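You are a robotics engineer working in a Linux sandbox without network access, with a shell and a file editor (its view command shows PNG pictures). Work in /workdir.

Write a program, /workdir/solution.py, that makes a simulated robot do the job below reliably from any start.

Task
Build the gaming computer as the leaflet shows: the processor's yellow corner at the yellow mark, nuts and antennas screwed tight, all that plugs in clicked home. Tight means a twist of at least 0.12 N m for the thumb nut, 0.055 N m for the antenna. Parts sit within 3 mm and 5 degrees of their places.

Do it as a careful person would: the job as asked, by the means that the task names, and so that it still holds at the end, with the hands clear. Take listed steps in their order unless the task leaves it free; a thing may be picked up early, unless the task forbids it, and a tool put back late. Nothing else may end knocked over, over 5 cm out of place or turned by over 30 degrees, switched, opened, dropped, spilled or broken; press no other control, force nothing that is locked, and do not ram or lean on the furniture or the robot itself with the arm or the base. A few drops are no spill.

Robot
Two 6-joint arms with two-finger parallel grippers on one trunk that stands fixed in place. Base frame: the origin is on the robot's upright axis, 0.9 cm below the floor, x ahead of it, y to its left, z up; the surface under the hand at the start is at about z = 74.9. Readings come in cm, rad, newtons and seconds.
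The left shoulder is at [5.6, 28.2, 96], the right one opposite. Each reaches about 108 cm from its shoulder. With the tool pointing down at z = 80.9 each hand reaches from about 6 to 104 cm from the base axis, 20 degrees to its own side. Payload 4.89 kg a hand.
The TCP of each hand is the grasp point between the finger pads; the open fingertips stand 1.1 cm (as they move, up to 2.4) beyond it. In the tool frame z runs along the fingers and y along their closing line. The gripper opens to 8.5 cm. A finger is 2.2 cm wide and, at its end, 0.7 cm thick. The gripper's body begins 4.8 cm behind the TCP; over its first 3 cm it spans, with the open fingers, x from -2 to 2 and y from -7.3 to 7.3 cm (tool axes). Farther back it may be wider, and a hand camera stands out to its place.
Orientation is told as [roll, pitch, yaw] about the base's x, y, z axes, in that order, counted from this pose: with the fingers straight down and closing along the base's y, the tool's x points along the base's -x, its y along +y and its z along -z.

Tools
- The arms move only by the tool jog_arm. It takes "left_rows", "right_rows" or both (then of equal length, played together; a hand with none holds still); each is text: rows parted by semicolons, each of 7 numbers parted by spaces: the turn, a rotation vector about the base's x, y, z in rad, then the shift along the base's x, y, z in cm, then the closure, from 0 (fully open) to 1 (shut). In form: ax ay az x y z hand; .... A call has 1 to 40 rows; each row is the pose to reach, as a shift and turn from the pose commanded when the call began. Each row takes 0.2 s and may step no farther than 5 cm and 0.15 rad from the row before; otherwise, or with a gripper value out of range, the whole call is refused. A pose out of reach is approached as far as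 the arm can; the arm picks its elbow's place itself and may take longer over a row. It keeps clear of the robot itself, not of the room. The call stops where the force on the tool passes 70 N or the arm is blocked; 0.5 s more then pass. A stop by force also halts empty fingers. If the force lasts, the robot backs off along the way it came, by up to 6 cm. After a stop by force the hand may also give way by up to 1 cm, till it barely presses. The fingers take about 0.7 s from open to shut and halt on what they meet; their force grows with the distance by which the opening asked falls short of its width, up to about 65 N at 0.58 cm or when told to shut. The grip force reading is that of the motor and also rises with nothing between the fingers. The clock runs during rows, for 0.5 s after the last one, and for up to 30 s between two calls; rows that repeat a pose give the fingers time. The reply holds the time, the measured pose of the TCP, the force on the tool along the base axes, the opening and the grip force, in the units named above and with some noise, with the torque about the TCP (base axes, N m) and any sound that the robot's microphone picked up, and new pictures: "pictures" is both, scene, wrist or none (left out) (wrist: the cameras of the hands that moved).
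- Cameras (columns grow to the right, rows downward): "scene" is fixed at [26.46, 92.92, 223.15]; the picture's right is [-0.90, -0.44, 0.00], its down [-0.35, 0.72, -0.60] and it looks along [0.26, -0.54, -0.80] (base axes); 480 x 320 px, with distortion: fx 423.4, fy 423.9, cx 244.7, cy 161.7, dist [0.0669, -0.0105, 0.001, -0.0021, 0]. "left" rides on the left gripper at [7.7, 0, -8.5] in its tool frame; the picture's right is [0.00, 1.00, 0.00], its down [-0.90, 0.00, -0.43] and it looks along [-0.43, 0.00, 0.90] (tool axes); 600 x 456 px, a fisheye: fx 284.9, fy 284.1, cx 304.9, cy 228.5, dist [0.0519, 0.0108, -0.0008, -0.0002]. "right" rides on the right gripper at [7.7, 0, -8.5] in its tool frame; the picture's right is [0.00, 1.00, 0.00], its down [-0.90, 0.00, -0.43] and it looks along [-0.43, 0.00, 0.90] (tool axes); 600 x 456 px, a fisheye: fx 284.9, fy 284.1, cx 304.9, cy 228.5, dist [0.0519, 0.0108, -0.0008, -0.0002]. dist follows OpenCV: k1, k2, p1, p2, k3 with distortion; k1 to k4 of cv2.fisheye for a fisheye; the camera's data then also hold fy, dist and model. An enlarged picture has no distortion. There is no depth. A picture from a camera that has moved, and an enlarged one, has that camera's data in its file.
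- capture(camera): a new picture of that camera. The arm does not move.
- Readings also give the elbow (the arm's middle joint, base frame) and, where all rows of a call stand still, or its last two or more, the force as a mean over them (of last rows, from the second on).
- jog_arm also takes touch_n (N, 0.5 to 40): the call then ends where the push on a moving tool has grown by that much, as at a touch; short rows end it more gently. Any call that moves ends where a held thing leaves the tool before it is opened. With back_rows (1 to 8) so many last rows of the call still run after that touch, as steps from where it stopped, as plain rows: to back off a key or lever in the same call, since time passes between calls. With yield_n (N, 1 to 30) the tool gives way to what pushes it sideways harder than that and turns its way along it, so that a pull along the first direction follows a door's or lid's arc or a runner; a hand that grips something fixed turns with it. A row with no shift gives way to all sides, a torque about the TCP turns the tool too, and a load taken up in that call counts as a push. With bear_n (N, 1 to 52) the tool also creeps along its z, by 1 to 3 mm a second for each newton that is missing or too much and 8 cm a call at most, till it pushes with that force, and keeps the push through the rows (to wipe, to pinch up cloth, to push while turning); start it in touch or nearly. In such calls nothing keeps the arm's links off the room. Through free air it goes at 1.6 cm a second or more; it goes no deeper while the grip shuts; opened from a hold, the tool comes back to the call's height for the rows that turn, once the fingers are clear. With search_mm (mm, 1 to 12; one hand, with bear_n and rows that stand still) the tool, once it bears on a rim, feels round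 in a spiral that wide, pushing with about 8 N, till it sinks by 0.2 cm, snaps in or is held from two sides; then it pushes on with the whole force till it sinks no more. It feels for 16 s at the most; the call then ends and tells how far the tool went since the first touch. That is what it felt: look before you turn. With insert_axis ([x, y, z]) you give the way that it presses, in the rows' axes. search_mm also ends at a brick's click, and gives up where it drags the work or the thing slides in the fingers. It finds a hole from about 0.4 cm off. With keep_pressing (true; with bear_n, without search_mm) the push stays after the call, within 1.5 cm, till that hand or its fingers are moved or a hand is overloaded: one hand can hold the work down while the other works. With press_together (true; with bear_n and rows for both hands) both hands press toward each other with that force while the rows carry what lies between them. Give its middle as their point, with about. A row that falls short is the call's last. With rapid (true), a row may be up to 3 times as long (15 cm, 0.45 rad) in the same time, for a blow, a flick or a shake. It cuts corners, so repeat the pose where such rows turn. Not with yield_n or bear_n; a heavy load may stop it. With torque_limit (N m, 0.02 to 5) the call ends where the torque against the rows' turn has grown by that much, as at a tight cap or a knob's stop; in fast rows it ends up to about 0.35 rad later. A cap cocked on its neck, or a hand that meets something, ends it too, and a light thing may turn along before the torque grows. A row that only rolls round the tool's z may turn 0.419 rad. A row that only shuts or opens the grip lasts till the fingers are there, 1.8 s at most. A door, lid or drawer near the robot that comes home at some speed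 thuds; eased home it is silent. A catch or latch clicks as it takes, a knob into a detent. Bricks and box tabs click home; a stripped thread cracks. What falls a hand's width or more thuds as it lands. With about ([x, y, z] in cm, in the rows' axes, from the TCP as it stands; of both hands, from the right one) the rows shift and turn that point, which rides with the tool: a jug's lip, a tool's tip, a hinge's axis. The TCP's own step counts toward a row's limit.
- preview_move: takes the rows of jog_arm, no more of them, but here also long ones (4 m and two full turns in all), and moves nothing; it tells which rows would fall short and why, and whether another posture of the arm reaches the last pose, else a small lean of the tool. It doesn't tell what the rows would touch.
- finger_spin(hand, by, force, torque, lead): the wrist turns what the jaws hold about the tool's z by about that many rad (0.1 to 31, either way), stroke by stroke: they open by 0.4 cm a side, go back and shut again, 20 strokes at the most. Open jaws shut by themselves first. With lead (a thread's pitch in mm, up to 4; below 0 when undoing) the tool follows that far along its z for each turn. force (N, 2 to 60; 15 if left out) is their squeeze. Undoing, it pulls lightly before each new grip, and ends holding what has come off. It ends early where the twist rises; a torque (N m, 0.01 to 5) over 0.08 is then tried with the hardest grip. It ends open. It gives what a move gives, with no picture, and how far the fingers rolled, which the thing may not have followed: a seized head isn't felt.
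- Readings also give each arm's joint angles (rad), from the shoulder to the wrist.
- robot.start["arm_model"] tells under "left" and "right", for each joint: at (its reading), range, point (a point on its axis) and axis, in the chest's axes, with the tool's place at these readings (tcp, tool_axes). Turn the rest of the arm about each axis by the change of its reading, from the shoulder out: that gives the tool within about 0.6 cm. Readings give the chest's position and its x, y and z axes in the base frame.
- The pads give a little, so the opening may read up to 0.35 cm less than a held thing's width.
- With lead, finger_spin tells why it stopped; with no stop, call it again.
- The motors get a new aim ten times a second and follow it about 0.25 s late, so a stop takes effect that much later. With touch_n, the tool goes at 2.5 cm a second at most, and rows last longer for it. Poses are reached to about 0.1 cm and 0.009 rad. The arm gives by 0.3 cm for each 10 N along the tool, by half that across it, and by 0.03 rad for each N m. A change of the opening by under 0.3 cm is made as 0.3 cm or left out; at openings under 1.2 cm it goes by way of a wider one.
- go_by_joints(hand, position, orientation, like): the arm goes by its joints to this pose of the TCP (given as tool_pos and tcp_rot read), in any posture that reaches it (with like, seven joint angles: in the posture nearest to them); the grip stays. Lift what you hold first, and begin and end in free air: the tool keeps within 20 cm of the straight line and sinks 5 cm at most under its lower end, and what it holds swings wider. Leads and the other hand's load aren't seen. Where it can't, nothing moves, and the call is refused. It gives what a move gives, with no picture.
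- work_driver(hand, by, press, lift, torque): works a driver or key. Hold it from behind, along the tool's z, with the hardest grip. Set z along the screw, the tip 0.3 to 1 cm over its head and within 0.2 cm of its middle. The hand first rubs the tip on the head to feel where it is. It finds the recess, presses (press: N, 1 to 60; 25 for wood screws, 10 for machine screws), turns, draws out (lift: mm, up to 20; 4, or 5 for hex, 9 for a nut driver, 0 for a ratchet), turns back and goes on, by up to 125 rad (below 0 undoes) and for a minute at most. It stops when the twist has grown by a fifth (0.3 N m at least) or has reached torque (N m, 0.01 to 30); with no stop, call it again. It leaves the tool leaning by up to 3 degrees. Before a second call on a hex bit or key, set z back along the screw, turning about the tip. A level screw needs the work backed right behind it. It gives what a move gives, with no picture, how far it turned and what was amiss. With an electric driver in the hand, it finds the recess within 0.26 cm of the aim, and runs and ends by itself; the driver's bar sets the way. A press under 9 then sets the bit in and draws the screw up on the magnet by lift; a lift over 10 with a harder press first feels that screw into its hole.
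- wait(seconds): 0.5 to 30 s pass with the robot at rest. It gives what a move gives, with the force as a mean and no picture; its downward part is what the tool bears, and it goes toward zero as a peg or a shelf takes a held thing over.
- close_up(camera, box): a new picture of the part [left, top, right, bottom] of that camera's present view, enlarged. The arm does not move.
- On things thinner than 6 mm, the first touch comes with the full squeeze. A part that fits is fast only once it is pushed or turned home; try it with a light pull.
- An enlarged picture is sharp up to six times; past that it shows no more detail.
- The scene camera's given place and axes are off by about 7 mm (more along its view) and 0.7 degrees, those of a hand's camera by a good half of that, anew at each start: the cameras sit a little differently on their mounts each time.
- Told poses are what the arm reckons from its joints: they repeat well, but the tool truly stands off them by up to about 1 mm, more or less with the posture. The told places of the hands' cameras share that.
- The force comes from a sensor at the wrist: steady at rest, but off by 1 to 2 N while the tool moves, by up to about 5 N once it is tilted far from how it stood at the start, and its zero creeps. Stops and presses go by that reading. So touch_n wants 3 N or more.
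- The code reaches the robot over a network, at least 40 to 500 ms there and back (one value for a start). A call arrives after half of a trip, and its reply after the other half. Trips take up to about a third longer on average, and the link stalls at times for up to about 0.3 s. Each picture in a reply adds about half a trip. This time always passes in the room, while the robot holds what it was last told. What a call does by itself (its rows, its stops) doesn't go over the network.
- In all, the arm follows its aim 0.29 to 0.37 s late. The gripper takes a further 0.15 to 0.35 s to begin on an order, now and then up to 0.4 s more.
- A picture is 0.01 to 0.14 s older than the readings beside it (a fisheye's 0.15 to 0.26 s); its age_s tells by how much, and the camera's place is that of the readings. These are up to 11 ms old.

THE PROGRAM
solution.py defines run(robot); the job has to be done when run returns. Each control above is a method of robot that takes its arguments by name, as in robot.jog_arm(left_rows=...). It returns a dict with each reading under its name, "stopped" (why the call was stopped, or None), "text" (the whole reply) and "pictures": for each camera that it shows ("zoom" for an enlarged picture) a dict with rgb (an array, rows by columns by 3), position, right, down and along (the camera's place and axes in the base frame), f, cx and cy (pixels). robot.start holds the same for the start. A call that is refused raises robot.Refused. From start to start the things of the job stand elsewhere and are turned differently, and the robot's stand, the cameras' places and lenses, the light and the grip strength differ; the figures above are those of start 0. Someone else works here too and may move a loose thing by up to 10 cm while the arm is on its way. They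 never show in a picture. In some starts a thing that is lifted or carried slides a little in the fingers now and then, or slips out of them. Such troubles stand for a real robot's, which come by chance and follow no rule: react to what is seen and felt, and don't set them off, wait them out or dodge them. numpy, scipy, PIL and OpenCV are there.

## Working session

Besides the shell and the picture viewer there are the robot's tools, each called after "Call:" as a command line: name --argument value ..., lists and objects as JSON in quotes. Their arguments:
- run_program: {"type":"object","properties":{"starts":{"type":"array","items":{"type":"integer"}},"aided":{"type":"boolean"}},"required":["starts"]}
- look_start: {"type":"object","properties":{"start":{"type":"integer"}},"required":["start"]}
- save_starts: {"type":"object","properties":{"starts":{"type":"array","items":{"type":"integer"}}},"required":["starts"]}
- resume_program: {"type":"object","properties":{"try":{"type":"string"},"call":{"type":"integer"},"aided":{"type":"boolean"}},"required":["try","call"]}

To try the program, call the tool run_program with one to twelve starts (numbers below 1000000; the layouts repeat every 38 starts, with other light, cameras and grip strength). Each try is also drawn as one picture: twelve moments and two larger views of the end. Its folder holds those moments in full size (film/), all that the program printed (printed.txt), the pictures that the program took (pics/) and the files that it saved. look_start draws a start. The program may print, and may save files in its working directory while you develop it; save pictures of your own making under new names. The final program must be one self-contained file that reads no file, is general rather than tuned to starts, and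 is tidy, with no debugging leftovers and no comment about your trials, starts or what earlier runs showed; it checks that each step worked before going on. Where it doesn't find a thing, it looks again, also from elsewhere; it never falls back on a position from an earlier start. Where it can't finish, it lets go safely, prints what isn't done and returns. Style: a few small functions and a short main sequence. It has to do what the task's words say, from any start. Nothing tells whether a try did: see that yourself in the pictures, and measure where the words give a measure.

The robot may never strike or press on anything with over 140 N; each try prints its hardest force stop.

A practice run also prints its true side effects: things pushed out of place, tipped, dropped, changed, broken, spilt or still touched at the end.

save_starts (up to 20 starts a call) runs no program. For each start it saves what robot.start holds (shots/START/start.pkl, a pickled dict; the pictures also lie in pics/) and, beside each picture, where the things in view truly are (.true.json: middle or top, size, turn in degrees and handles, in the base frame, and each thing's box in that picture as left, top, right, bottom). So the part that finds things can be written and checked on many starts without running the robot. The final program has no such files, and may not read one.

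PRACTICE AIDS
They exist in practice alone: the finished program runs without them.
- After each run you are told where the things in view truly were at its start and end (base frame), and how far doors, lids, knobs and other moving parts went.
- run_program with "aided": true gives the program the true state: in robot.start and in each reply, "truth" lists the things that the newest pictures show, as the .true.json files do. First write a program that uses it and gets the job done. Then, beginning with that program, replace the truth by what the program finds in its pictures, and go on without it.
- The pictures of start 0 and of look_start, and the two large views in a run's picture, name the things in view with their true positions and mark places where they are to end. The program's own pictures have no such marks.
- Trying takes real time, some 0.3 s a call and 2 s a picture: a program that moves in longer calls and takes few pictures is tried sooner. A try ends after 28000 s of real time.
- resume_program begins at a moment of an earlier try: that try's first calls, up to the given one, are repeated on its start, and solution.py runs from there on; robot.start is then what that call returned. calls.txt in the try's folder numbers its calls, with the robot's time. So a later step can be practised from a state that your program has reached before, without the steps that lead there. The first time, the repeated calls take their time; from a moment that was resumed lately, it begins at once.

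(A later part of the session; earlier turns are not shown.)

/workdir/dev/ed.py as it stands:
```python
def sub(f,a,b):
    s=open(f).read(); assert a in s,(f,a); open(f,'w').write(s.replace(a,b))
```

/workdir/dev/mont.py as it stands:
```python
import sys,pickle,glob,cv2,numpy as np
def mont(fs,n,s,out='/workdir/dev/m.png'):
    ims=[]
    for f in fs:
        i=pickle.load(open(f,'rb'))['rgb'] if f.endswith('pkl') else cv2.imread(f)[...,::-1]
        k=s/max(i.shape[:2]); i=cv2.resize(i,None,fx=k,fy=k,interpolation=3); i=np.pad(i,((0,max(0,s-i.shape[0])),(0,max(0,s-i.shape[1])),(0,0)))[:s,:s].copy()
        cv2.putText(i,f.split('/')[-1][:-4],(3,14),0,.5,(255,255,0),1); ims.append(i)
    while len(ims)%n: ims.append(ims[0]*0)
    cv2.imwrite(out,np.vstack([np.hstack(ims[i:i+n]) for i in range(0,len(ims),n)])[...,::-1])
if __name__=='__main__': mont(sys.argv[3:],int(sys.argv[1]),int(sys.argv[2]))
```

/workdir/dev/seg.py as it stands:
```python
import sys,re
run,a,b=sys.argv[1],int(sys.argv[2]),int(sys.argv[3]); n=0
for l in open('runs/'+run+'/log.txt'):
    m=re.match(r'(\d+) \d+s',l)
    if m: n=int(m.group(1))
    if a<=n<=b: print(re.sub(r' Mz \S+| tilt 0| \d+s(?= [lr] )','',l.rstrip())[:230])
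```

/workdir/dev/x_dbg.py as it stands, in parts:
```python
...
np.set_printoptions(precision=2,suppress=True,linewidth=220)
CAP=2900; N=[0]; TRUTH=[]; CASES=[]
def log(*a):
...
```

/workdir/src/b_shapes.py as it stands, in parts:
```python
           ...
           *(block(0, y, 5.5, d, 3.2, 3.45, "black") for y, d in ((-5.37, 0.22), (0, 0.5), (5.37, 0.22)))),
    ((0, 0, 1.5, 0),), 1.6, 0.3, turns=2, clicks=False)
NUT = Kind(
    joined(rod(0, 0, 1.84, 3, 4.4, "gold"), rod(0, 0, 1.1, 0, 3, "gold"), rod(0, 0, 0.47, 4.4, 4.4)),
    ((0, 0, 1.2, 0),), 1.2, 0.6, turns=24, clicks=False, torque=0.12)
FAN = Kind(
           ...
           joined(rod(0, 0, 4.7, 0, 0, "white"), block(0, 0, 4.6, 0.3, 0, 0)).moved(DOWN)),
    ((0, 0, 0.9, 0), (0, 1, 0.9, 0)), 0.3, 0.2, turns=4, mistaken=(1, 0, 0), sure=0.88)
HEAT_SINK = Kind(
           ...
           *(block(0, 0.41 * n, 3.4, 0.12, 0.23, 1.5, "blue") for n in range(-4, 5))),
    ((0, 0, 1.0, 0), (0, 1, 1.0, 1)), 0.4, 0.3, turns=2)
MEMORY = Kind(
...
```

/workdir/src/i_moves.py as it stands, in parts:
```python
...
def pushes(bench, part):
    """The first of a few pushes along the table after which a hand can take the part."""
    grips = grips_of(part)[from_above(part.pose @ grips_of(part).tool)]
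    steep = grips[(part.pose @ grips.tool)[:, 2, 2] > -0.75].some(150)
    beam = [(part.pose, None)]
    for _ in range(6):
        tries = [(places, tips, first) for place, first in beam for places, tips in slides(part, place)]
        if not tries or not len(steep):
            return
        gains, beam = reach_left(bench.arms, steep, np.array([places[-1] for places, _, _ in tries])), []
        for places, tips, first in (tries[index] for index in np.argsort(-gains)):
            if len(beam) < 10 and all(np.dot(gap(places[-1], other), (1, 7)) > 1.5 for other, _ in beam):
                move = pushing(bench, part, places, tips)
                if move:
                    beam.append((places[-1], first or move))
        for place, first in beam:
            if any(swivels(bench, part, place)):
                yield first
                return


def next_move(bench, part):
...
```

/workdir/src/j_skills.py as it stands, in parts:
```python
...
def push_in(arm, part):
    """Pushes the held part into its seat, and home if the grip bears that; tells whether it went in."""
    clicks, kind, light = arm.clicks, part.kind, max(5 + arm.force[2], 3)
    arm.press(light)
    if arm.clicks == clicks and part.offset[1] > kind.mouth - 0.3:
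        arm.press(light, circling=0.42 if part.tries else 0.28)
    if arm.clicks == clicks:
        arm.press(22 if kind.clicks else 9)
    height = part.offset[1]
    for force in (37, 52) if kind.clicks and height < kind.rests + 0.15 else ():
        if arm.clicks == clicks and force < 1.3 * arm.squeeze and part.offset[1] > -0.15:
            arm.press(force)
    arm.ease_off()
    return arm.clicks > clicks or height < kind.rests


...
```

```bash
cd /workdir && cat > dev/t.py <<'EOF'
from ed import sub
f='src/b_shapes.py'
sub(f,"((0, 0, 1.5, 0),), 1.6, 0.3, turns=2","((0, 0, 1.5, 0),), 1.6, 0.4, turns=2")
sub(f,"((0, 0, 1.2, 0),), 1.2, 0.6, turns=24","((0, 0, 1.2, 0),), 1.2, 0.8, turns=24")
sub(f,"(0, 1, 0.9, 0)), 0.3, 0.2, turns=4","(0, 1, 0.9, 0)), 0.3, 0.1, turns=4")
sub(f,"(0, 1, 1.0, 1)), 0.4, 0.3, turns=2","(0, 1, 1.0, 1)), 0.4, 0.2, turns=2")
f='src/j_skills.py'
sub(f,"return arm.clicks > clicks or height < kind.rests","return arm.clicks > clicks or height < kind.rests + min(0.03 * part.tries, 0.12)")
f='src/i_moves.py'
sub(f,'''                yield first
                return
''','''                yield first
                return
    yield from (first for _, first in beam[:1])
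''')
EOF
python dev/t.py && sed -i 's/^CAP=2900/CAP=3200/' dev/x_dbg.py && python dev/build.py dev/x_dbg.py && python -c "import solution" && python dev/sim.py 1
```

```text
1 pr:L0 co:L0 nu:L0/l0:195 nu:L0/l0:195 fa:L0 fa:L0 si:L0 st:R7 st:R15 mo:R7 ca:R0 ca:Rp-25/7Rp-15/5Rs-25/0Rh6L8(11s) dr:R0 dr:R0 dr:R7 ke:R15 an:L0/l0:195 an:L0/l0:195
```

Call:
run_program --starts '[4,6,7,10,11,14,15,17,20,22,2,5]' --aided true

```text
start 4: the program ran to its end; ended at 2021 s after 742 calls; force stops 0; side effects: none; picture: runs/022_start4/film.png
truly, at the start (base frame, cm): computer frame middle [80.8, 4.0, 75.6], turned 5.0 degrees; processor middle [69.7, 40.4, 74.8], turned -86.0 degrees; cooler middle [74.5, 29.8, 75.5], turned -86.0 degrees; thumb nut middle [75.1, 42.7, 75.9], turned -86.0 degrees; cooler fan middle [86.1, 33.7, 74.5], turned -86.0 degrees; antenna middle [87.4, 43.5, 77.9], turned -86.0 degrees; thumb nut middle [75.3, 38.4, 75.9], turned -86.0 degrees; cooler fan middle [86.6, 27.3, 74.5], turned -86.0 degrees; antenna middle [87.7, 39.3, 77.9], turned -86.0 degrees; small heat sink middle [81.4, 41.0, 74.5], turned -86.0 degrees; memory stick middle [86.1, -17.8, 75.7], turned -90.0 degrees; memory stick middle [86.2, -21.6, 75.7], turned -90.0 degrees; power module middle [80.5, -32.7, 75.5], turned -90.0 degrees; sound card middle [84.1, -32.7, 76.2], turned -90.0 degrees; graphics card middle [107.9, -30.7, 74.5], turned 80.0 degrees; purple drive middle [87.9, -32.2, 78.5], turned -90.0 degrees
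truly, at the end (base frame, cm): computer frame middle [80.4, 4.0, 75.6], turned 6.0 degrees; processor middle [72.7, 6.6, 75.8], turned 6.0 degrees; cooler middle [72.6, 6.5, 77.7], turned 6.0 degrees; thumb nut middle [77.4, 7.1, 78.7], turned 68.0 degrees; cooler fan middle [72.8, 3.9, 79.8], turned 6.0 degrees; antenna middle [66.4, 0.7, 81.0], turned -119.0 degrees; thumb nut middle [67.9, 6.2, 78.7], turned -52.0 degrees; cooler fan middle [72.3, 9.1, 79.8], turned 6.0 degrees; antenna middle [65.4, 10.6, 81.0], turned -122.0 degrees; small heat sink middle [72.8, -1.6, 76.2], turned 6.0 degrees; memory stick middle [80.9, 6.5, 77.2], turned 6.0 degrees; memory stick middle [83.5, 6.8, 77.2], turned 6.0 degrees; power module middle [83.0, -1.3, 77.0], turned 6.0 degrees; sound card middle [83.7, -4.0, 77.7], turned 6.0 degrees; graphics card middle [73.4, -5.2, 78.6], turned 6.0 degrees; purple drive middle [91.5, 3.8, 79.9], turned 6.0 degrees
Trying the sound card again: it has slid in the fingers
The computer is built.

start 6: the program ran to its end; ended at 2110 s after 691 calls; force stops 0; side effects: none; picture: runs/022_start6/film.png
truly, at the start (base frame, cm): computer frame middle [87.7, 15.9, 75.6], turned -155.0 degrees; processor middle [72.6, 50.5, 74.8], turned -80.0 degrees; cooler middle [78.3, 40.5, 75.5], turned -80.0 degrees; thumb nut middle [77.6, 53.2, 75.9], turned -80.0 degrees; cooler fan middle [89.4, 45.5, 74.5], turned -80.0 degrees; antenna middle [89.7, 55.3, 77.9], turned -80.0 degrees; thumb nut middle [78.3, 49.1, 75.9], turned -80.0 degrees; cooler fan middle [90.5, 39.2, 74.5], turned -80.0 degrees; antenna middle [90.4, 51.1, 77.9], turned -80.0 degrees; small heat sink middle [84.0, 52.2, 74.5], turned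 -80.0 degrees; memory stick middle [88.4, -10.3, 75.7], turned -74.0 degrees; memory stick middle [89.4, -13.9, 75.7], turned -74.0 degrees; power module middle [86.9, -26.0, 75.5], turned -74.0 degrees; sound card middle [90.4, -25.1, 76.2], turned -74.0 degrees; graphics card middle [106.8, -7.6, 75.2], turned -77.0 degrees; purple drive middle [93.9, -23.6, 78.5], turned -74.0 degrees
truly, at the end (base frame, cm): computer frame middle [87.4, 15.7, 75.6], turned -156.0 degrees; processor middle [95.5, 15.6, 75.8], turned -156.0 degrees; cooler middle [95.6, 15.7, 77.7], turned -156.0 degrees; thumb nut middle [91.2, 13.6, 78.7], turned 138.0 degrees; cooler fan middle [94.5, 18.0, 79.8], turned -156.0 degrees; antenna middle [89.7, 55.3, 77.9], turned -80.0 degrees; thumb nut middle [99.8, 17.5, 78.7], turned 79.0 degrees; cooler fan middle [96.6, 13.3, 79.8], turned -156.0 degrees; antenna middle [90.4, 51.1, 77.9], turned -80.0 degrees; small heat sink middle [92.8, 23.2, 76.2], turned -156.0 degrees; memory stick middle [87.7, 13.1, 77.2], turned -156.0 degrees; memory stick middle [85.3, 12.0, 77.2], turned -156.0 degrees; power module middle [83.3, 19.8, 77.0], turned -156.0 degrees; sound card middle [81.8, 22.1, 77.7], turned -156.0 degrees; graphics card middle [111.1, -11.4, 74.6], turned -61.0 degrees; purple drive middle [93.9, -23.6, 78.5], turned -74.0 degrees
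Trying the sound card again: the sound card is not where it was
Trying the graphics card again: no way to take it to its seat was found
Trying the graphics card again: no way to take it to its seat was found
Trying the graphics card again: no way to take it to its seat was found
Trying the graphics card again: no way to take it to its seat was found
Trying the graphics card again: no way to take it to its seat was found
Trying the graphics card again: no way to take it to its seat was found
Trying the graphics card again: no way to take it to its seat was found
Trying the graphics card again: no way to take it to its seat was found
Trying the graphics card again: no way to take it to its seat was found
Trying the graphics card again: no way to take it to its seat was found
Trying the graphics card again: no way to take it to its seat was found
Trying the graphics card again: no way to take it to its seat was found
Stopped: the graphics card could not be mounted. Not done: graphics card, purple drive, orange drive, teal drive, flash key, first antenna, second antenna

start 7: the program ran to its end; ended at 2136 s after 751 calls; force stops 0; side effects: none; picture: runs/022_start7/film.png
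truly, at the start (base frame, cm): computer frame middle [74.7, 20.0, 75.5], turned 134.0 degrees; processor middle [62.0, 59.8, 74.6], turned -86.0 degrees; cooler middle [67.0, 48.6, 75.3], turned -86.0 degrees; thumb nut middle [67.7, 62.2, 75.8], turned -86.0 degrees; cooler fan middle [79.3, 52.7, 74.3], turned -86.0 degrees; antenna middle [80.7, 63.0, 77.9], turned -86.0 degrees; thumb nut middle [68.0, 57.7, 75.8], turned -86.0 degrees; cooler fan middle [79.7, 45.9, 74.3], turned -86.0 degrees; antenna middle [80.9, 58.5, 77.9], turned -86.0 degrees; small heat sink middle [74.3, 60.4, 74.3], turned -86.0 degrees; memory stick middle [77.2, -2.8, 75.6], turned -80.0 degrees; memory stick middle [77.8, -6.8, 75.6], turned -80.0 degrees; power module middle [74.0, -19.3, 75.3], turned -80.0 degrees; sound card middle [77.7, -18.7, 76.1], turned -80.0 degrees; graphics card middle [101.7, -12.1, 74.3], turned -83.0 degrees; purple drive middle [81.6, -17.5, 78.6], turned -80.0 degrees
truly, at the end (base frame, cm): computer frame middle [74.7, 20.0, 75.5], turned 134.0 degrees; processor middle [77.5, 11.9, 75.7], turned 134.0 degrees; cooler middle [77.6, 11.9, 77.7], turned 134.0 degrees; thumb nut middle [74.0, 15.5, 78.7], turned 138.0 degrees; cooler fan middle [79.6, 13.8, 79.9], turned 133.0 degrees; antenna middle [80.7, 63.0, 77.9], turned -86.0 degrees; thumb nut middle [81.0, 8.3, 78.7], turned 9.0 degrees; cooler fan middle [75.6, 10.0, 79.9], turned 134.0 degrees; antenna middle [80.9, 58.5, 77.9], turned -86.0 degrees; small heat sink middle [84.2, 17.3, 76.1], turned 134.0 degrees; memory stick middle [72.3, 18.8, 77.1], turned 134.0 degrees; memory stick middle [70.3, 20.8, 77.1], turned 134.0 degrees; power module middle [77.3, 25.6, 76.9],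 turned 134.0 degrees; sound card middle [79.1, 27.8, 77.7], turned 134.0 degrees; graphics card middle [86.9, 20.2, 78.6], turned 134.0 degrees; purple drive middle [67.7, 29.4, 80.0], turned 134.0 degrees
Trying the second memory stick again: it has slid in the fingers
Trying the second memory stick again: it has slid in the fingers
Trying the second memory stick again: the right arm has no free way
Trying the second memory stick again: the right arm was stopped on its way: it fell short
Trying the sound card again: it has slid in the fingers
Trying the orange drive again: it does not sit right
Trying the orange drive again: it slipped out of the fingers
Trying the orange drive again: no way to take it to its seat was found
Trying the orange drive again: no way to take it to its seat was found
Trying the orange drive again: no way to take it to its seat was found
Trying the orange drive again: no way to take it to its seat was found
Trying the orange drive again: no way to take it to its seat was found
Trying the orange drive again: no way to take it to its seat was found
Trying the orange drive again: no way to take it to its seat was found
Trying the orange drive again: no way to take it to its seat was found
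Trying the orange drive again: no way to take it to its seat was found
Trying the orange drive again: no way to take it to its seat was found
Trying the orange drive again: no way to take it to its seat was found
Trying the orange drive again: no way to take it to its seat was found
Stopped: the orange drive could not be mounted. Not done: orange drive, teal drive, flash key, first antenna, second antenna

start 10: the program ran to its end; ended at 1806 s after 752 calls; force stops 0; side effects: none; picture: runs/022_start10/film.png
truly, at the start (base frame, cm): computer frame middle [77.0, 5.5, 77.4], turned -74.0 degrees; processor middle [61.7, 43.4, 76.5], turned -79.0 degrees; cooler middle [68.2, 32.7, 77.2], turned -79.0 degrees; thumb nut middle [67.1, 46.6, 77.7], turned -79.0 degrees; cooler fan middle [80.2, 38.5, 76.2], turned -79.0 degrees; antenna middle [80.2, 49.1, 79.9], turned -79.0 degrees; thumb nut middle [68.0, 42.1, 77.7], turned -79.0 degrees; cooler fan middle [81.5, 31.6, 76.2], turned -79.0 degrees; antenna middle [81.1, 44.6, 79.9], turned -79.0 degrees; small heat sink middle [74.1, 45.6, 76.2], turned -79.0 degrees; memory stick middle [79.4, -17.8, 77.5], turned -78.0 degrees; memory stick middle [80.3, -21.8, 77.5], turned -78.0 degrees; power module middle [76.6, -34.8, 77.2], turned -78.0 degrees; sound card middle [80.4, -34.0, 78.0], turned -78.0 degrees; graphics card middle [105.9, -23.1, 76.2], turned 98.0 degrees; purple drive middle [84.4, -32.7, 80.5], turned -78.0 degrees
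truly, at the end (base frame, cm): computer frame middle [76.2, 8.1, 77.4], turned -76.0 degrees; processor middle [77.8, 16.7, 77.6], turned -76.0 degrees; cooler middle [77.8, 16.9, 79.6], turned -76.0 degrees; thumb nut middle [79.1, 11.8, 80.7], turned 46.0 degrees; cooler fan middle [75.0, 16.2, 81.9], turned -76.0 degrees; antenna middle [70.5, 22.6, 83.2], turned 16.0 degrees; thumb nut middle [76.6, 21.8, 80.7], turned -105.0 degrees; cooler fan middle [80.5, 17.6, 81.9], turned -76.0 degrees; antenna middle [80.9, 25.2, 83.2], turned 21.0 degrees; small heat sink middle [69.1, 15.3, 78.0], turned -76.0 degrees; memory stick middle [79.0, 8.0, 79.1], turned -76.0 degrees; memory stick middle [79.7, 5.2, 79.1], turned -76.0 degrees; power module middle [71.0, 4.5, 78.8], turned -76.0 degrees; sound card middle [68.2, 3.4, 79.6], turned -76.0 degrees; graphics card middle [65.3, 14.2, 80.5], turned -76.0 degrees; purple drive middle [77.7, -3.8, 82.0], turned -76.0 degrees
Trying the purple drive again: the purple drive is not where it was
The computer is built.

start 11: the program ran to its end; ended at 1883 s after 735 calls; force stops 0; side effects: none; picture: runs/022_start11/film.png
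truly, at the start (base frame, cm): computer frame middle [78.0, -3.3, 75.8], turned 3.0 degrees; processor middle [66.9, 40.8, 75.0], turned -91.0 degrees; cooler middle [70.9, 29.7, 75.6], turned -91.0 degrees; thumb nut middle [72.5, 42.6, 76.1], turned -91.0 degrees; cooler fan middle [82.9, 32.7, 74.7], turned -91.0 degrees; antenna middle [85.0, 42.4, 78.1], turned -91.0 degrees; thumb nut middle [72.4, 38.3, 76.1], turned -91.0 degrees; cooler fan middle [82.8, 26.2, 74.7], turned -91.0 degrees; antenna middle [84.9, 38.1, 78.1], turned -91.0 degrees; small heat sink middle [78.7, 40.4, 74.7], turned -91.0 degrees; memory stick middle [74.3, -21.2, 75.9], turned -89.0 degrees; memory stick middle [74.3, -25.1, 75.9], turned -89.0 degrees; power module middle [68.7, -36.3, 75.6], turned -89.0 degrees; sound card middle [72.3, -36.3, 76.4], turned -89.0 degrees; graphics card middle [96.6, -29.4, 74.7], turned 95.0 degrees; purple drive middle [76.2, -35.8, 78.7], turned -89.0 degrees
truly, at the end (base frame, cm): computer frame middle [77.9, -3.2, 75.8], turned 3.0 degrees; processor middle [70.4, -0.1, 76.0], turned 3.0 degrees; cooler middle [70.2, -0.2, 77.9], turned 3.0 degrees; thumb nut middle [75.1, 0.1, 78.9], turned -41.0 degrees; cooler fan middle [70.3, -2.8, 80.0], turned 3.0 degrees; antenna middle [63.7, -5.8, 81.2], turned 73.0 degrees; thumb nut middle [65.5, -0.3, 78.9], turned -129.0 degrees; cooler fan middle [70.1, 2.5, 80.0], turned 3.0 degrees; antenna middle [63.2, 4.3, 81.2], turned 70.0 degrees; small heat sink middle [70.0, -8.3, 76.4], turned 2.0 degrees; memory stick middle [78.6, -0.7, 77.4], turned 3.0 degrees; memory stick middle [81.3, -0.5, 77.4], turned 3.0 degrees; power module middle [80.3, -8.6, 77.1], turned 3.0 degrees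; sound card middle [80.8, -11.4, 77.9], turned 3.0 degrees; graphics card middle [70.4, -12.1, 78.7], turned 3.0 degrees; purple drive middle [89.1, -4.0, 80.1], turned 3.0 degrees
Trying the processor again: it slipped out of the fingers
Trying the second thumb nut again: it slipped out of the fingers
Trying the first fan again: it has slid in the fingers
The computer is built.

start 14: the program ran to its end; ended at 3203 s after 983 calls; force stops 0; side effects: none; picture: runs/022_start14/film.png
truly, at the start (base frame, cm): computer frame middle [78.6, 25.3, 75.6], turned 0.0 degrees; processor middle [63.1, 61.2, 74.8], turned -82.0 degrees; cooler middle [68.5, 51.2, 75.5], turned -82.0 degrees; thumb nut middle [68.2, 63.7, 75.9], turned -82.0 degrees; cooler fan middle [79.6, 55.7, 74.5], turned -82.0 degrees; antenna middle [80.1, 65.4, 77.9], turned -82.0 degrees; thumb nut middle [68.8, 59.6, 75.9], turned -82.0 degrees; cooler fan middle [80.4, 49.5, 74.5], turned -82.0 degrees; antenna middle [80.7, 61.2, 77.9], turned -82.0 degrees; small heat sink middle [74.4, 62.5, 74.5], turned -82.0 degrees; memory stick middle [81.3, -1.4, 75.7], turned -77.0 degrees; memory stick middle [82.1, -5.0, 75.7], turned -77.0 degrees; power module middle [79.1, -16.8, 75.5], turned -77.0 degrees; sound card middle [82.5, -16.1, 76.2], turned -77.0 degrees; graphics card middle [101.4, -0.4, 74.6], turned 106.0 degrees; purple drive middle [86.0, -14.8, 78.5], turned -77.0 degrees
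truly, at the end (base frame, cm): computer frame middle [78.5, 25.3, 75.6], turned 0.0 degrees; processor middle [71.4, 28.7, 75.8], turned 0.0 degrees; cooler middle [71.2, 28.6, 77.7], turned 0.0 degrees; thumb nut middle [76.0, 28.7, 78.6], turned 72.0 degrees; cooler fan middle [71.2, 26.1, 79.7], turned -1.0 degrees; antenna middle [64.6, 23.6, 80.9], turned -82.0 degrees; thumb nut middle [66.7, 28.7, 78.6], turned -28.0 degrees; cooler fan middle [71.3, 31.2, 79.7], turned -1.0 degrees; antenna middle [64.7, 33.3, 80.9], turned -77.0 degrees; small heat sink middle [70.6, 20.7, 76.2], turned 0.0 degrees; memory stick middle [79.3, 27.7, 77.2], turned 0.0 degrees; memory stick middle [81.9, 27.7, 77.2], turned 0.0 degrees; power module middle [80.5, 19.9, 76.9], turned 0.0 degrees; sound card middle [80.9, 17.2, 77.7], turned 0.0 degrees; graphics card middle [70.8, 17.1, 78.5], turned 0.0 degrees; purple drive middle [89.3, 24.0, 79.8], turned 0.0 degrees
Trying the processor again: it slipped out of the fingers
Trying the processor again: no way to take it to its seat was found
Trying the processor again: it slipped out of the fingers
 "solution.py", line 504, in line
    return self.jog(about(self.aim[:3, 3], np.outer(shares, change)) @ self.aim, **options)
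           ~~~~~~~~^^^^^^^^^^^^^^^^^^^^^^^^^^^^^^^^^^^^^^^^^^^^^^^^^^^^^^^^^^^^^^^^^^^^^^^^
  File "solution.py", line 1984, in jog
    r=_jog(a,tools,**k); e=(a.tool-tools[-1])[:3,3]
  File "solution.py", line 490, in jog
    reply = self.read(self.robot.jog_arm(**{self.side + "_rows": text}, **options))
                      ~~~~~~~~~~~~~~~~~~^^^^^^^^^^^^^^^^^^^^^^^^^^^^^^^^^^^^^^^^^^
  File "solution.py", line 2011, in f
    if r.get('clock',0)>CAP: raise RuntimeError('clock cap')
                             ^^^^^^^^^^^^^^^^^^^^^^^^^^^^^^^
RuntimeError: clock cap

start 15: the program ran to its end; ended at 2293 s after 828 calls; force stops 0; side effects: none; picture: runs/022_start15/film.png
truly, at the start (base frame, cm): computer frame middle [82.6, 4.1, 75.4], turned -84.0 degrees; processor middle [69.0, 40.8, 74.6], turned -80.0 degrees; cooler middle [74.9, 30.8, 75.3], turned -80.0 degrees; thumb nut middle [74.1, 43.6, 75.7], turned -80.0 degrees; cooler fan middle [86.0, 35.9, 74.3], turned -80.0 degrees; antenna middle [86.2, 45.8, 77.7], turned -80.0 degrees; thumb nut middle [74.8, 39.4, 75.7], turned -80.0 degrees; cooler fan middle [87.1, 29.6, 74.3], turned -80.0 degrees; antenna middle [86.9, 41.6, 77.7], turned -80.0 degrees; small heat sink middle [80.5, 42.6, 74.3], turned -80.0 degrees; memory stick middle [80.2, -18.6, 75.5], turned -84.0 degrees; memory stick middle [80.6, -22.3, 75.5], turned -84.0 degrees; power module middle [76.1, -33.9, 75.3], turned -84.0 degrees; sound card middle [79.6, -33.6, 76.0], turned -84.0 degrees; graphics card middle [102.2, -24.6, 74.3], turned 96.0 degrees; purple drive middle [83.4, -32.7, 78.3], turned -84.0 degrees
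truly, at the end (base frame, cm): computer frame middle [82.3, 4.1, 75.4], turned -83.0 degrees; processor middle [84.8, 11.8, 75.6], turned -83.0 degrees; cooler middle [84.7, 11.9, 77.5], turned -83.0 degrees; thumb nut middle [85.4, 7.2, 78.5], turned -65.0 degrees; cooler fan middle [82.1, 11.6, 79.6], turned -83.0 degrees; antenna middle [78.7, 18.0, 80.8], turned 51.0 degrees; thumb nut middle [84.2, 16.5, 78.5], turned 155.0 degrees; cooler fan middle [87.3, 12.2, 79.6], turned -83.0 degrees; antenna middle [88.6, 19.2, 80.8], turned 49.0 degrees; small heat sink middle [76.6, 11.5, 76.0], turned -83.0 degrees; memory stick middle [84.8, 3.7, 77.0], turned -83.0 degrees; memory stick middle [85.2, 1.0, 77.0], turned -83.0 degrees; power module middle [77.1, 1.4, 76.7], turned -83.0 degrees; sound card middle [74.4, 0.7, 77.5], turned -83.0 degrees; graphics card middle [73.0, 10.9, 78.3], turned -83.0 degrees; purple drive middle [82.3, -6.9, 79.7], turned -83.0 degrees
The computer is built.

start 17: the program ran to its end; ended at 2222 s after 688 calls; force stops 0; side effects: none; picture: runs/022_start17/film.png
truly, at the start (base frame, cm): computer frame middle [81.6, 6.9, 75.4], turned -158.0 degrees; processor middle [64.3, 39.9, 74.6], turned -77.0 degrees; cooler middle [70.7, 30.3, 75.3], turned -77.0 degrees; thumb nut middle [69.2, 42.9, 75.7], turned -77.0 degrees; cooler fan middle [81.4, 35.9, 74.3], turned -77.0 degrees; antenna middle [81.1, 45.7, 77.7], turned -77.0 degrees; thumb nut middle [70.2, 38.8, 75.7], turned -77.0 degrees; cooler fan middle [82.9, 29.7, 74.3], turned -77.0 degrees; antenna middle [82.0, 41.5, 77.7], turned -77.0 degrees; small heat sink middle [75.6, 42.3, 74.3], turned -77.0 degrees; memory stick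 middle [83.5, -21.2, 75.5], turned -73.0 degrees; memory stick middle [84.7, -24.8, 75.5], turned -73.0 degrees; power module middle [82.6, -37.0, 75.3], turned -73.0 degrees; sound card middle [86.0, -35.9, 76.0], turned -73.0 degrees; graphics card middle [108.5, -27.9, 74.4], turned 84.0 degrees; purple drive middle [89.4, -34.4, 78.3], turned -73.0 degrees
truly, at the end (base frame, cm): computer frame middle [81.3, 7.2, 75.4], turned -157.0 degrees; processor middle [89.4, 7.0, 75.6], turned -157.0 degrees; cooler middle [89.4, 7.1, 77.5], turned -157.0 degrees; thumb nut middle [85.1, 5.2, 78.5], turned -109.0 degrees; cooler fan middle [88.4, 9.5, 79.6], turned -157.0 degrees; antenna middle [81.1, 45.7, 77.7], turned -77.0 degrees; thumb nut middle [93.7, 8.9, 78.5], turned 134.0 degrees; cooler fan middle [90.4, 4.8, 79.6], turned -157.0 degrees; antenna middle [82.1, 41.5, 77.7], turned -77.0 degrees; small heat sink middle [86.8, 14.7, 76.0], turned -157.0 degrees; memory stick middle [81.6, 4.7, 77.0], turned -157.0 degrees; memory stick middle [79.2, 3.7, 77.0], turned -157.0 degrees; power module middle [77.3, 11.4, 76.8], turned -157.0 degrees; sound card middle [75.9, 13.8, 77.5], turned -157.0 degrees; graphics card middle [112.7, -22.7, 74.4], turned 77.0 degrees; purple drive middle [89.4, -34.3, 78.3], turned -73.0 degrees
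Trying the processor again: it slipped out of the fingers
Trying the heat sink again: the heat sink is not where it was
Trying the graphics card again: no way to take it to its seat was found
Trying the graphics card again: no way to take it to its seat was found
Trying the graphics card again: no way to take it to its seat was found
Trying the graphics card again: no way to take it to its seat was found
Trying the graphics card again: no way to take it to its seat was found
Trying the graphics card again: no way to take it to its seat was found
Trying the graphics card again: no way to take it to its seat was found
Trying the graphics card again: no way to take it to its seat was found
Trying the graphics card again: no way to take it to its seat was found
Trying the graphics card again: no way to take it to its seat was found
Trying the graphics card again: no way to take it to its seat was found
Trying the graphics card again: no way to take it to its seat was found
Stopped: the graphics card could not be mounted. Not done: graphics card, purple drive, orange drive, teal drive, flash key, first antenna, second antenna

start 20: the program ran to its end; ended at 2020 s after 752 calls; force stops 0; side effects: none; picture: runs/022_start20/film.png
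truly, at the start (base frame, cm): computer frame middle [77.6, -4.2, 77.0], turned 17.0 degrees; processor middle [66.1, 39.8, 76.1], turned -87.0 degrees; cooler middle [70.8, 29.3, 76.8], turned -87.0 degrees; thumb nut middle [71.4, 42.1, 77.2], turned -87.0 degrees; cooler fan middle [82.4, 33.1, 75.8], turned -87.0 degrees; antenna middle [83.7, 42.8, 79.2], turned -87.0 degrees; thumb nut middle [71.7, 37.8, 77.2], turned -87.0 degrees; cooler fan middle [82.8, 26.7, 75.8], turned -87.0 degrees; antenna middle [83.9, 38.6, 79.2], turned -87.0 degrees; small heat sink middle [77.7, 40.4, 75.8], turned -87.0 degrees; memory stick middle [74.5, -23.5, 77.0], turned -97.0 degrees; memory stick middle [74.1, -27.2, 77.0], turned -97.0 degrees; power module middle [67.1, -37.5, 76.8], turned -97.0 degrees; sound card middle [70.7, -37.9, 77.5], turned -97.0 degrees; graphics card middle [94.7, -35.0, 75.9], turned -110.0 degrees; purple drive middle [74.5, -37.9, 79.9], turned -97.0 degrees
truly, at the end (base frame, cm): computer frame middle [77.4, -4.2, 77.0], turned 17.0 degrees; processor middle [69.4, -3.1, 77.1], turned 17.0 degrees; cooler middle [69.3, -3.2, 79.0], turned 17.0 degrees; thumb nut middle [73.9, -1.7, 80.0], turned -53.0 degrees; cooler fan middle [70.1, -5.7, 81.1], turned 16.0 degrees; antenna middle [64.4, -10.1, 82.3], turned -139.0 degrees; thumb nut middle [64.9, -4.4, 80.0], turned 173.0 degrees; cooler fan middle [68.6, -0.7, 81.1], turned 107.0 degrees; antenna middle [61.6, -0.6, 82.3], turned -138.0 degrees; small heat sink middle [71.1, -11.1, 77.6], turned 17.0 degrees; memory stick middle [77.4, -1.7, 78.5], turned 17.0 degrees; memory stick middle [80.0, -0.9, 78.5], turned 17.0 degrees; power module middle [81.0, -8.9, 78.3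], turned 16.0 degrees; sound card middle [82.1, -11.4, 79.0], turned 17.0 degrees; graphics card middle [72.3, -14.5, 79.9], turned 17.0 degrees; purple drive middle [88.3, -2.4, 81.2], turned 17.0 degrees
Trying the first fan again: the first fan is not where it was
The computer is built.

start 22: the program ran to its end; ended at 1714 s after 727 calls; force stops 0; side effects: none; picture: runs/022_start22/film.png
truly, at the start (base frame, cm): computer frame middle [76.6, 8.9, 77.0], turned -70.0 degrees; processor middle [63.3, 44.8, 76.1], turned -76.0 degrees; cooler middle [70.0, 35.0, 76.8], turned -76.0 degrees; thumb nut middle [68.3, 48.0, 77.2], turned -76.0 degrees; cooler fan middle [80.9, 41.0, 75.8], turned -76.0 degrees; antenna middle [80.4, 51.0, 79.3], turned -76.0 degrees; thumb nut middle [69.3, 43.8, 77.2], turned -76.0 degrees; cooler fan middle [82.5, 34.7, 75.8], turned -76.0 degrees; antenna middle [81.4, 46.8, 79.3], turned -76.0 degrees; small heat sink middle [74.8, 47.4, 75.8], turned -76.0 degrees; memory stick middle [81.2, -15.7, 77.0], turned -64.0 degrees; memory stick middle [82.8, -19.2, 77.0], turned -64.0 degrees; power module middle [82.6, -31.8, 76.8], turned -64.0 degrees; sound card middle [85.8, -30.2, 77.6], turned -64.0 degrees; graphics card middle [104.8, -11.7, 75.9], turned -49.0 degrees; purple drive middle [89.1, -28.1, 79.9], turned -64.0 degrees
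truly, at the end (base frame, cm): computer frame middle [76.5, 8.9, 77.0], turned -70.0 degrees; processor middle [77.1, 17.1, 77.2], turned -70.0 degrees; cooler middle [77.1, 17.2, 79.1], turned -70.0 degrees; thumb nut middle [78.8, 12.7, 80.1], turned -88.0 degrees; cooler fan middle [74.6, 16.3, 81.2], turned -69.0 degrees; antenna middle [69.7, 21.8, 82.4], turned -127.0 degrees; thumb nut middle [75.5, 21.7, 80.1], turned 150.0 degrees; cooler fan middle [79.5, 18.1, 81.2], turned -69.0 degrees; antenna middle [79.2, 25.3, 82.4], turned -126.0 degrees; small heat sink middle [69.2, 14.9, 77.6], turned -70.0 degrees; memory stick middle [79.1, 9.1, 78.5], turned -70.0 degrees; memory stick middle [80.1, 6.5, 78.5], turned -70.0 degrees; power module middle [72.0, 5.0, 78.3], turned -70.0 degrees; sound card middle [69.5, 3.7, 79.1], turned -69.0 degrees; graphics card middle [65.7, 13.5, 79.9], turned -70.0 degrees; purple drive middle [79.1, -2.0, 81.3], turned -70.0 degrees
Trying the graphics card again: the right arm has no free way
The computer is built.

start 2: the program ran to its end; ended at 1646 s after 656 calls; force stops 0; side effects: none; picture: runs/022_start2/film.png
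truly, at the start (base frame, cm): computer frame middle [78.0, -15.2, 75.8], turned 63.0 degrees; processor middle [74.3, 23.6, 75.0], turned -96.0 degrees; cooler middle [77.1, 12.6, 75.7], turned -96.0 degrees; thumb nut middle [79.8, 24.9, 76.1], turned -96.0 degrees; cooler fan middle [88.9, 14.3, 74.8], turned -96.0 degrees; antenna middle [91.8, 23.5, 78.1], turned -96.0 degrees; thumb nut middle [79.4, 20.7, 76.1], turned -96.0 degrees; cooler fan middle [88.2, 8.1, 74.8], turned -96.0 degrees; antenna middle [91.3, 19.4, 78.1], turned -96.0 degrees; small heat sink middle [85.6, 22.2, 74.8], turned -96.0 degrees; memory stick middle [75.5, -39.3, 75.9], turned -98.0 degrees; memory stick middle [75.0, -42.9, 75.9], turned -98.0 degrees; power module middle [68.1, -52.9, 75.7], turned -98.0 degrees; sound card middle [71.5, -53.4, 76.4], turned -98.0 degrees; graphics card middle [87.1, -47.6, 77.3], turned -98.0 degrees; purple drive middle [75.2, -53.4, 78.7], turned -98.0 degrees
truly, at the end (base frame, cm): computer frame middle [78.0, -15.2, 75.8], turned 63.0 degrees; processor middle [71.8, -20.1, 76.0], turned 63.0 degrees; cooler middle [71.8, -20.2, 77.9], turned 63.0 degrees; thumb nut middle [73.8, -16.0, 78.8], turned 168.0 degrees; cooler fan middle [74.0, -21.4, 79.9], turned 63.0 degrees; antenna middle [73.4, -28.4, 81.1], turned -134.0 degrees; thumb nut middle [69.7, -24.2, 78.8], turned 132.0 degrees; cooler fan middle [69.5, -19.1, 79.9], turned 63.0 degrees; antenna middle [64.7, -24.0, 81.1], turned 151.0 degrees; small heat sink middle [78.5, -24.3, 76.4], turned 63.0 degrees; memory stick middle [76.2, -13.4, 77.4], turned 63.0 degrees; memory stick middle [77.3, -11.1, 77.4], turned 63.0 degrees; power module middle [83.7, -15.8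, 77.1], turned 63.0 degrees; sound card middle [86.2, -16.7, 77.9], turned 63.0 degrees; graphics card middle [81.8, -25.7, 78.7], turned 63.0 degrees; purple drive middle [84.0, -6.2, 80.0], turned 63.0 degrees
The computer is built.

start 5: the program ran to its end; ended at 1588 s after 730 calls; force stops 0; side effects: none; picture: runs/022_start5/film.png
truly, at the start (base frame, cm): computer frame middle [81.8, 3.2, 75.3], turned 177.0 degrees; processor middle [71.9, 46.4, 74.5], turned -93.0 degrees; cooler middle [75.5, 34.7, 75.2], turned -93.0 degrees; thumb nut middle [77.7, 48.0, 75.6], turned -93.0 degrees; cooler fan middle [88.1, 37.2, 74.2], turned -93.0 degrees; antenna middle [90.6, 47.3, 77.8], turned -93.0 degrees; thumb nut middle [77.5, 43.5, 75.6], turned -93.0 degrees; cooler fan middle [87.7, 30.5, 74.2], turned -93.0 degrees; antenna middle [90.4, 42.8, 77.8], turned -93.0 degrees; small heat sink middle [84.1, 45.4, 74.2], turned -93.0 degrees; memory stick middle [80.0, -15.8, 75.4], turned -89.0 degrees; memory stick middle [80.1, -19.8, 75.4], turned -89.0 degrees; power module middle [74.4, -31.6, 75.2], turned -89.0 degrees; sound card middle [78.2, -31.5, 76.0], turned -89.0 degrees; graphics card middle [93.8, -22.6, 76.9], turned -89.0 degrees; purple drive middle [82.2, -30.9, 78.4], turned -89.0 degrees
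truly, at the end (base frame, cm): computer frame middle [81.6, 3.2, 75.3], turned 177.0 degrees; processor middle [89.1, -0.7, 75.6], turned 177.0 degrees; cooler middle [89.3, -0.7, 77.5], turned 177.0 degrees; thumb nut middle [84.2, -0.5, 78.6], turned 137.0 degrees; cooler fan middle [89.4, 2.1, 79.7], turned 177.0 degrees; antenna middle [96.6, 4.4, 81.0], turned 17.0 degrees; thumb nut middle [94.1, -1.0, 78.6], turned 47.0 degrees; cooler fan middle [89.1, -3.4, 79.7], turned 177.0 degrees; antenna middle [96.1, -6.0, 81.0], turned 1.0 degrees; small heat sink middle [90.3, 7.7, 76.0], turned 177.0 degrees; memory stick middle [80.7, 0.7, 77.0], turned 177.0 degrees; memory stick middle [77.9, 0.8, 77.0], turned 177.0 degrees; power module middle [79.7, 9.1, 76.7], turned 177.0 degrees; sound card middle [79.5, 12.0, 77.5], turned 177.0 degrees; graphics card middle [90.3, 11.6, 78.4], turned 177.0 degrees; purple drive middle [70.2, 5.2, 79.8], turned 177.0 degrees
The computer is built.
```

```bash
cd /workdir && python dev/brief.py runs/022_start{7,14,17} | grep -E '##|\*\*|A\(' | sed 's/no way to take it to its seat w//g' | cut -c1-620
```

```text
## runs/022_start7
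stick 343: L-mount-1. A(.94 .93) **360 it has slid in the fingers; L-mount-1. A(.24 .03) **366 it has slid in the fingers; L-mount-1. A([0. 0.) **369 the right arm has no free way; L-mount-1. A([0. 0.) **374 the right arm was stopped on its; L-mount-1. A(.03 .11) p5 h.16 p22 SNAP h-.02 p1 h-.02
card 416: L-mount-.97 A(.94 .92) **430 sound card it has slid in the fi; L-mount-.96 p4 h.58 p4 h.47 p22 SNAP h-.03 p1 h-.03
card 445: S93 S95 o[36.53 -.03 2.69] R-shove S89 o[32.79 0. 2.8] L-shove S85 S101 o[30.43 -.01 3.02] L-hand_0. A(.66 .67) R-hand_.13 A(.57 .55) L-mount-1. A(.77 .77) p5 h.21 p22 SNAP h.08 p1 h.08
drive 570: L-mount-.79 p3 h2.08 p3 h.35 p22 h.35 p37 h.33 p52 h.3 p1 h.31 o[1. 1.5 .36] **598 orange drive it does not sit rig; S81 S82 S108 S102 o[2.62 .16 .71] L-mount-1. **627 orange drive it slipped out of t; S63 S121 o[13.98 1.41 1.59] **637 orange drive no way to take it t; S100 o[14.01 1.39 1.59] **645 orange drive no way to take it t; S98 S118 o[14.06 1.66 1.6] **653 orange drive no way to take it t; S79 o[14. 1.26 1.58] L-shove S108 S109 o[12.49 1.13 1.65] **681 orange drive no way to take it t; S81 S100 o[12.54 1.13 1.64] **689 orange drive no way to take it t; S107 o[12.55 1.06 1.64] **698 orange drive
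## runs/022_start14
proce 24: L-mount-1. **33 it slipped out of the fingers; S48 S49 S88 S110 o[27.61 -1.73 1.22] L-shove S96 S127 o[27.47 -1.74 1.3] L-shove S71 S134 o[27.17 -1.76 1.31] **86 as; S98 S133 o[27.21 -1.75 1.31] L-shove S104 S113 o[27.11 -1.75 1.02] L-mount-1. **121 it slipped out of the fingers; S104 S125 o[27.15 -1.77 1.02] L-mount-1. p5 h.01 p5 h-0. p9 h-0. p1 h-0. o[.03 .1 0.]
stick 502: L-mount-1. A(.07 .09) p4 SNAP h.15 p1 h.15
stick 526: L-mount-.99 A(.04 .07) p4 SNAP h.01 p1 h.01
card 596: S92 S105 o[33.51 -.05 2.26] L-hand_0. R-mount-1. A(.93 .92) p5 h.21 p22 h.16 p37 h-.07 p1 h-.03 o[.04 .18 .01] p20 p36 p52 SNAP p1
anten 874: L-mount-1. p4 h.3 p9 h.3 p1 h.3 o[.07 .13 .01] 1 -2 0 0 0 0 2 3 1 3 4 3 3 2 5 0 2 5 4 **90, in jog reply = self.read(self.robot.jog_arm(**{self.side + "_rows": text}, **options)) ~~~~~~~~~~~~~~~~~~^^^^^^^^^^^^^^^^^^^^^^^^^^^^^^^^^^^^^^^^^^ File "solution.py", line 2011, in f if r.get('clock',0)>CAP: raise RuntimeError('clock cap') ^^^^^^^^^^^^^^^^^^^^^^^^^^^^^^^ RuntimeError: clock cap; 3194s
## runs/022_start17
proce 24: L-mount-.99 **32 it slipped out of the fingers; S107 S134 o[41.75 -1.03 1.4] L-mount-.99 p4 h-.03 p9 h-.03 p1 h-.03 o[.04 .03 .01]
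nut 213: L-mount-1. A(.83 .78) p4 h.44 p9 h.43 p1 h.43 o[.08 .42 0.] 1 1 0 0 -2 0 0 -1 0 2 0 0 8 26 26 o[.01 .02 0.]
sink 353: L-mount-1. **355 is not where it was; S86 S111 o[26.14 -1.65 1.45] L-mount-1. p4 h.07 p22 SNAP h-.06 p1 h-.06
stick 388: R-mount-1. A(.94 .97) p4 h.56 p4 h.56 p22 SNAP h.42 p1 h.42
card 484: S90 S103 o[49.12 -.11 2.41] R-shove S88 S110 o[49.28 -.08 2.48] R-shove S95 S108 o[49.38 -.05 2.55] R-shove S95 S108 o[45.94 -.09 2.57] R-shove S90 S97 o[47.11 -.08 2.46] **569 a; S90 S100 o[47.11 -.07 2.46] **578 a; S94 S88 o[47.12 -.15 2.45] R-shove S89 S104 o[46.08 -.08 2.49] **605 a; S97 S99 o[46.09 -.14 2.49] **613 a; S91 S90 o[46.11 -.04 2.49] **621 a; S91 S102 o[46.08 -.13 2.49] **629 a; S87 S95 o[46.09 -.07 2.48] **637 a; S83 S102 o[46.11 -.2 2.48] **646 a; S91 S98 o[46.07 -.04 2.49] **654 a; S86 S106 o[46.11 -.13 2.49] **663 a; S88 S107 o[46.09 -.07 2.48] **671 a; S92 S102 o[46.1 -.08 2.49] **6
```

```bash
cd /workdir && python dev/seg.py 022_start7 575 637
```

```text
575 l 2 [84.8 -16.99 85.54] F [-.7 -.1 -.9] w 7.68 .1
576 l 8 touch_n=4 [84.77 -16.99 82.71] F [-.4 -.5 .1] w 7.68 .0
577 l 2 [84.76 -16.99 82.75] F [-.7 -.6 -.1] w 6.99 46.8
578 l 7 [84.78 -16.99 85.72] F [-.9 -.2 -1.3] w 6.99 47.6
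579 l 40 [72.9 34.29 94.36] F [-1.9 -.6 -1.2] w 6.99 47.9
580 l 1 [72.9 34.29 94.35] F [-1.2 .1 -1.2] w 6.99 48.0
watch frame .42/.69 [-.01 .04 -.02] [0. 0. .1] TRUE [-.04 -.07 -.37]
in_grip .60/1.17 [.07 .07 -.03] [.8 -.9 0.] TRUE [-5.02 -4.71 -10.15] tilt 1
583 l 4 [72.9 34.3 87.46] F [-1.5 -.7 -1.7] w 6.99 47.6
watch frame .42/.61 [-.02 0. 0.] [0. 0. 0.] TRUE [-.02 -.07 -.37]
in_grip .41/1.02 [-0. -0. -0.] [0. -0. -0.] TRUE [-4.94 -4.67 -3.26] tilt 1
586 l 3 [72.88 34.32 86.79] F [-1.1 -.3 -2.] w 6.99 47.7
587 l 2 [72.79 34.39 86.34] F [-1.2 -.4 -2.] w 6.99 47.3
588 l 6 bear_n=3.0 [72.79 34.37 86.24] F [-1.8 1.9 4.2] w 6.99 47.7
height [.06 2.08 .01]
589 l 36 bear_n=3.0 [72.76 34.23 84.5] F [-2.5 -2.2 4.2] w 6.99 47.8
height [.2 .35 .01]
590 l 6 bear_n=22 [72.78 34.24 84.5] F [-2. -1.9 19.7] w 6.99 47.4
height [.18 .35 .01]
591 l 6 bear_n=37 [72.79 34.26 84.48] F [.1 -2.7 39.8] w 6.99 47.5
height [.15 .33 .01]
592 l 6 bear_n=52 [72.83 34.28 84.46] F [-.6 -2.7 48.3] w 6.99 48.2
height [.12 .3 .01]
593 l 6 bear_n=1.5 [72.85 34.26 84.47] F [-1.5 -.7 1.6] w 6.99 47.5
height [.1 .31 .01]
594 l 2 [72.8 34.3 84.35] F [-1. -.7 -1.2] w 7.68 .1
miss [-.05 .04 -.12]
595 l 5 [72.82 34.27 87.17] F [-1.2 -.6 -1.2] w 7.68 .0
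596 l 2 [72.78 34.28 88.59] F [-1.5 -.6 -1.7] w 7.68 .0
miss [-.07 .02 -.13]
watch frame .38/.55 [.02 -.02 0.] [0. 0. -0.] TRUE [-.04 -.05 -.38]
watch orange drive .03/.18 .31/.63 [-.7 -.18 1.19] [5.7 -19.4 2.5] TRUE [-4.23 -4.49 -1.16]
offset [1. 1.5 .36] False
TROUBLE 598 orange drive it does not sit right
snap 598
599 l 19 [64.94 4.91 103.14] F [-1.4 -1.8 -.3] w 7.68 .0
miss [-.05 .12 -.09]
600 l 2 [64.95 4.91 103.14] F [-1.4 -1.7 -.6] w 8.47 .0
602 l 27 [72.92 47.41 98.46] F [-1.3 -.6 -1.2] w 8.47 .1
604 l 36 [78.89 29.25 100.71] F [-1.5 -.9 -1.2] w 8.47 .1
sharpen .27/.55 .39/.81 .22/.49 .22/.48 [73.84 34.21 80.79] up [-.06 -.61 .79] TRUE [-6.14 -4.81 -.79]
606 l 40 [76.2 35.7 93.21] F [-1.2 -.9 -1.3] w 8.47 .1
608 l 13 [69.57 34.21 92.8] F [-1.2 -.1 -.6] w 8.47 .1
sharpen .22/.65 .29/.82 .22/.61 .22/.65 [73.6 34.98 79.76] up [-0. -.65 .76] TRUE [-5.9 -5.58 .24]
610 l 19 [77.47 35.11 99.33] F [-.9 -1.3 -1.2] w 8.47 .1
612 l 40 [67.46 17.55 97.87] F [-.3 -2.4 -1.4] w 8.47 .2
613 l 1 [67.45 17.55 97.86] F [0. -2.2 -1.4] w 8.47 .0
sharpen .48/1.07 .48/1.05 .50/1.08 .48/1.06 [73.05 34.6 78.91] up [-.01 -.64 .77] TRUE [-5.35 -5.2 1.09]
615 l 34 [73.49 38.14 91.15] F [-1. -.1 -1.2] w 8.47 .0
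617 l 25 [70.44 34.03 91.37] F [-.8 -.6 -.1] w 8.47 .1
sharpen .37/.85 .53/1.01 .54/1.02 .53/1.01 [73.07 34.52 78.93] up [0. -.65 .76] TRUE [-5.37 -5.12 1.07]
offset [2.62 .16 .71] False
snap 618
plan left mount .1 z [0. 0. -1.] w 6.98
619 l 16 [74.95 36.28 89.] F [-.9 -.6 -1.5] w 7.68 .0
watch orange drive .68/1.19 .81/1.32 [.08 .04 -.07] [.4 -.4 -.1] TRUE [-5.46 -5.16 1.13]
621 l 3 [75.01 36.28 86.44] F [-1.4 -.7 -1.9] w 7.68 .1
watch orange drive .81/1.30 [-.02 .02 .01] [-.1 .2 0.] TRUE [-5.44 -5.18 1.12]
623 l 2 [74.99 36.25 84.83] F [-.8 -.5 -1.] w 7.68 .0
miss [-.02 -.13 -.04]
624 l 9 touch_n=4 [74.98 36.29 81.94] F [-1. -.6 -1.6] w 7.68 .1
625 l 2 [74.97 36.3 81.96] F [-1.2 -.7 -1.6] w 6.99 46.3
626 l 7 [74.98 36.3 84.91] F [-.5 -1.2 -2.8] w 6.99 47.9
627 l 35 [74.85 36.18 95.08] F [-.3 -.4 -2.6] w 3.89 2.0 row 6 (left hand): the held thing left the tool
TROUBLE 627 orange drive it slipped out of the fingers
snap 627
628 l 20 [58.9 37.41 97.89] F [-.8 .3 -.3] w .0 38.8
629 l 2 [58.89 37.42 97.88] F [-.8 .5 -.3] w 8.53 .2
631 l 17 [68.79 21.51 98.4] F [-.2 -1.4 -1.3] w 8.53 .1
sharpen .11/.42 .13/.55 .10/.36 .12/.54 .16/.60 .18/.63 .13/.55 .14/.57 [80.94 31.38 76.61] up [-.7 -.7 .1] TRUE [-13.24 -1.98 3.39]
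633 l 40 [84.32 38.91 90.7] F [-1.2 -.4 -1.6] w 8.53 .1
634 l 3 [83.49 33.91 88.83] F [-.4 -.9 -1.1] w 8.53 .0
636 l 28 [78.02 26.25 87.93] F [-.7 -.6 -.7] w 8.53 .0
sharpen .59/1.20 .31/.65 .59/1.19 .29/.63 .59/1.21 .52/1.14 .58/1.19 .29/.62 [80.81 30.47 76.39] up [-.86 -.51 0.] TRUE [-13.11 -1.07 3.61]
offset [13.98 1.41 1.59] False
snap 637
TROUBLE 637 orange drive no way to take it to its seat was found
snap 637
```

```bash
cd /workdir && ls runs/022_start7 | grep -E '^[wsa]0(58|59|60|61|63)' | tr '\n' ' '; python dev/mont.py 3 500 runs/022_start7/{w0585*,w0597*,w0598*,s0618a*,s0618b*,s0637a*,s0637b*} 2>&1 | tail -1
```

```text
s0605a_drive.jpg s0605b_drive.jpg s0609a_drive.jpg s0609b_drive.jpg s0614a_drive.jpg s0614b_drive.jpg s0618a_drive.jpg s0618b_drive.jpg s0632a_drive.jpg s0632b_drive.jpg s0637a_drive.jpg s0637b_drive.jpg w0582_drive.jpg w0585_drive.jpg w0598_drive.jpg TypeError: 'NoneType' object is not subscriptable
```

```bash
cd /workdir && python dev/mont.py 3 500 runs/022_start7/{w0585*,w0598*,s0618a*,s0618b*,s0637a*,s0632a*} 2>&1 | tail -1
```

```text
(no output)
```

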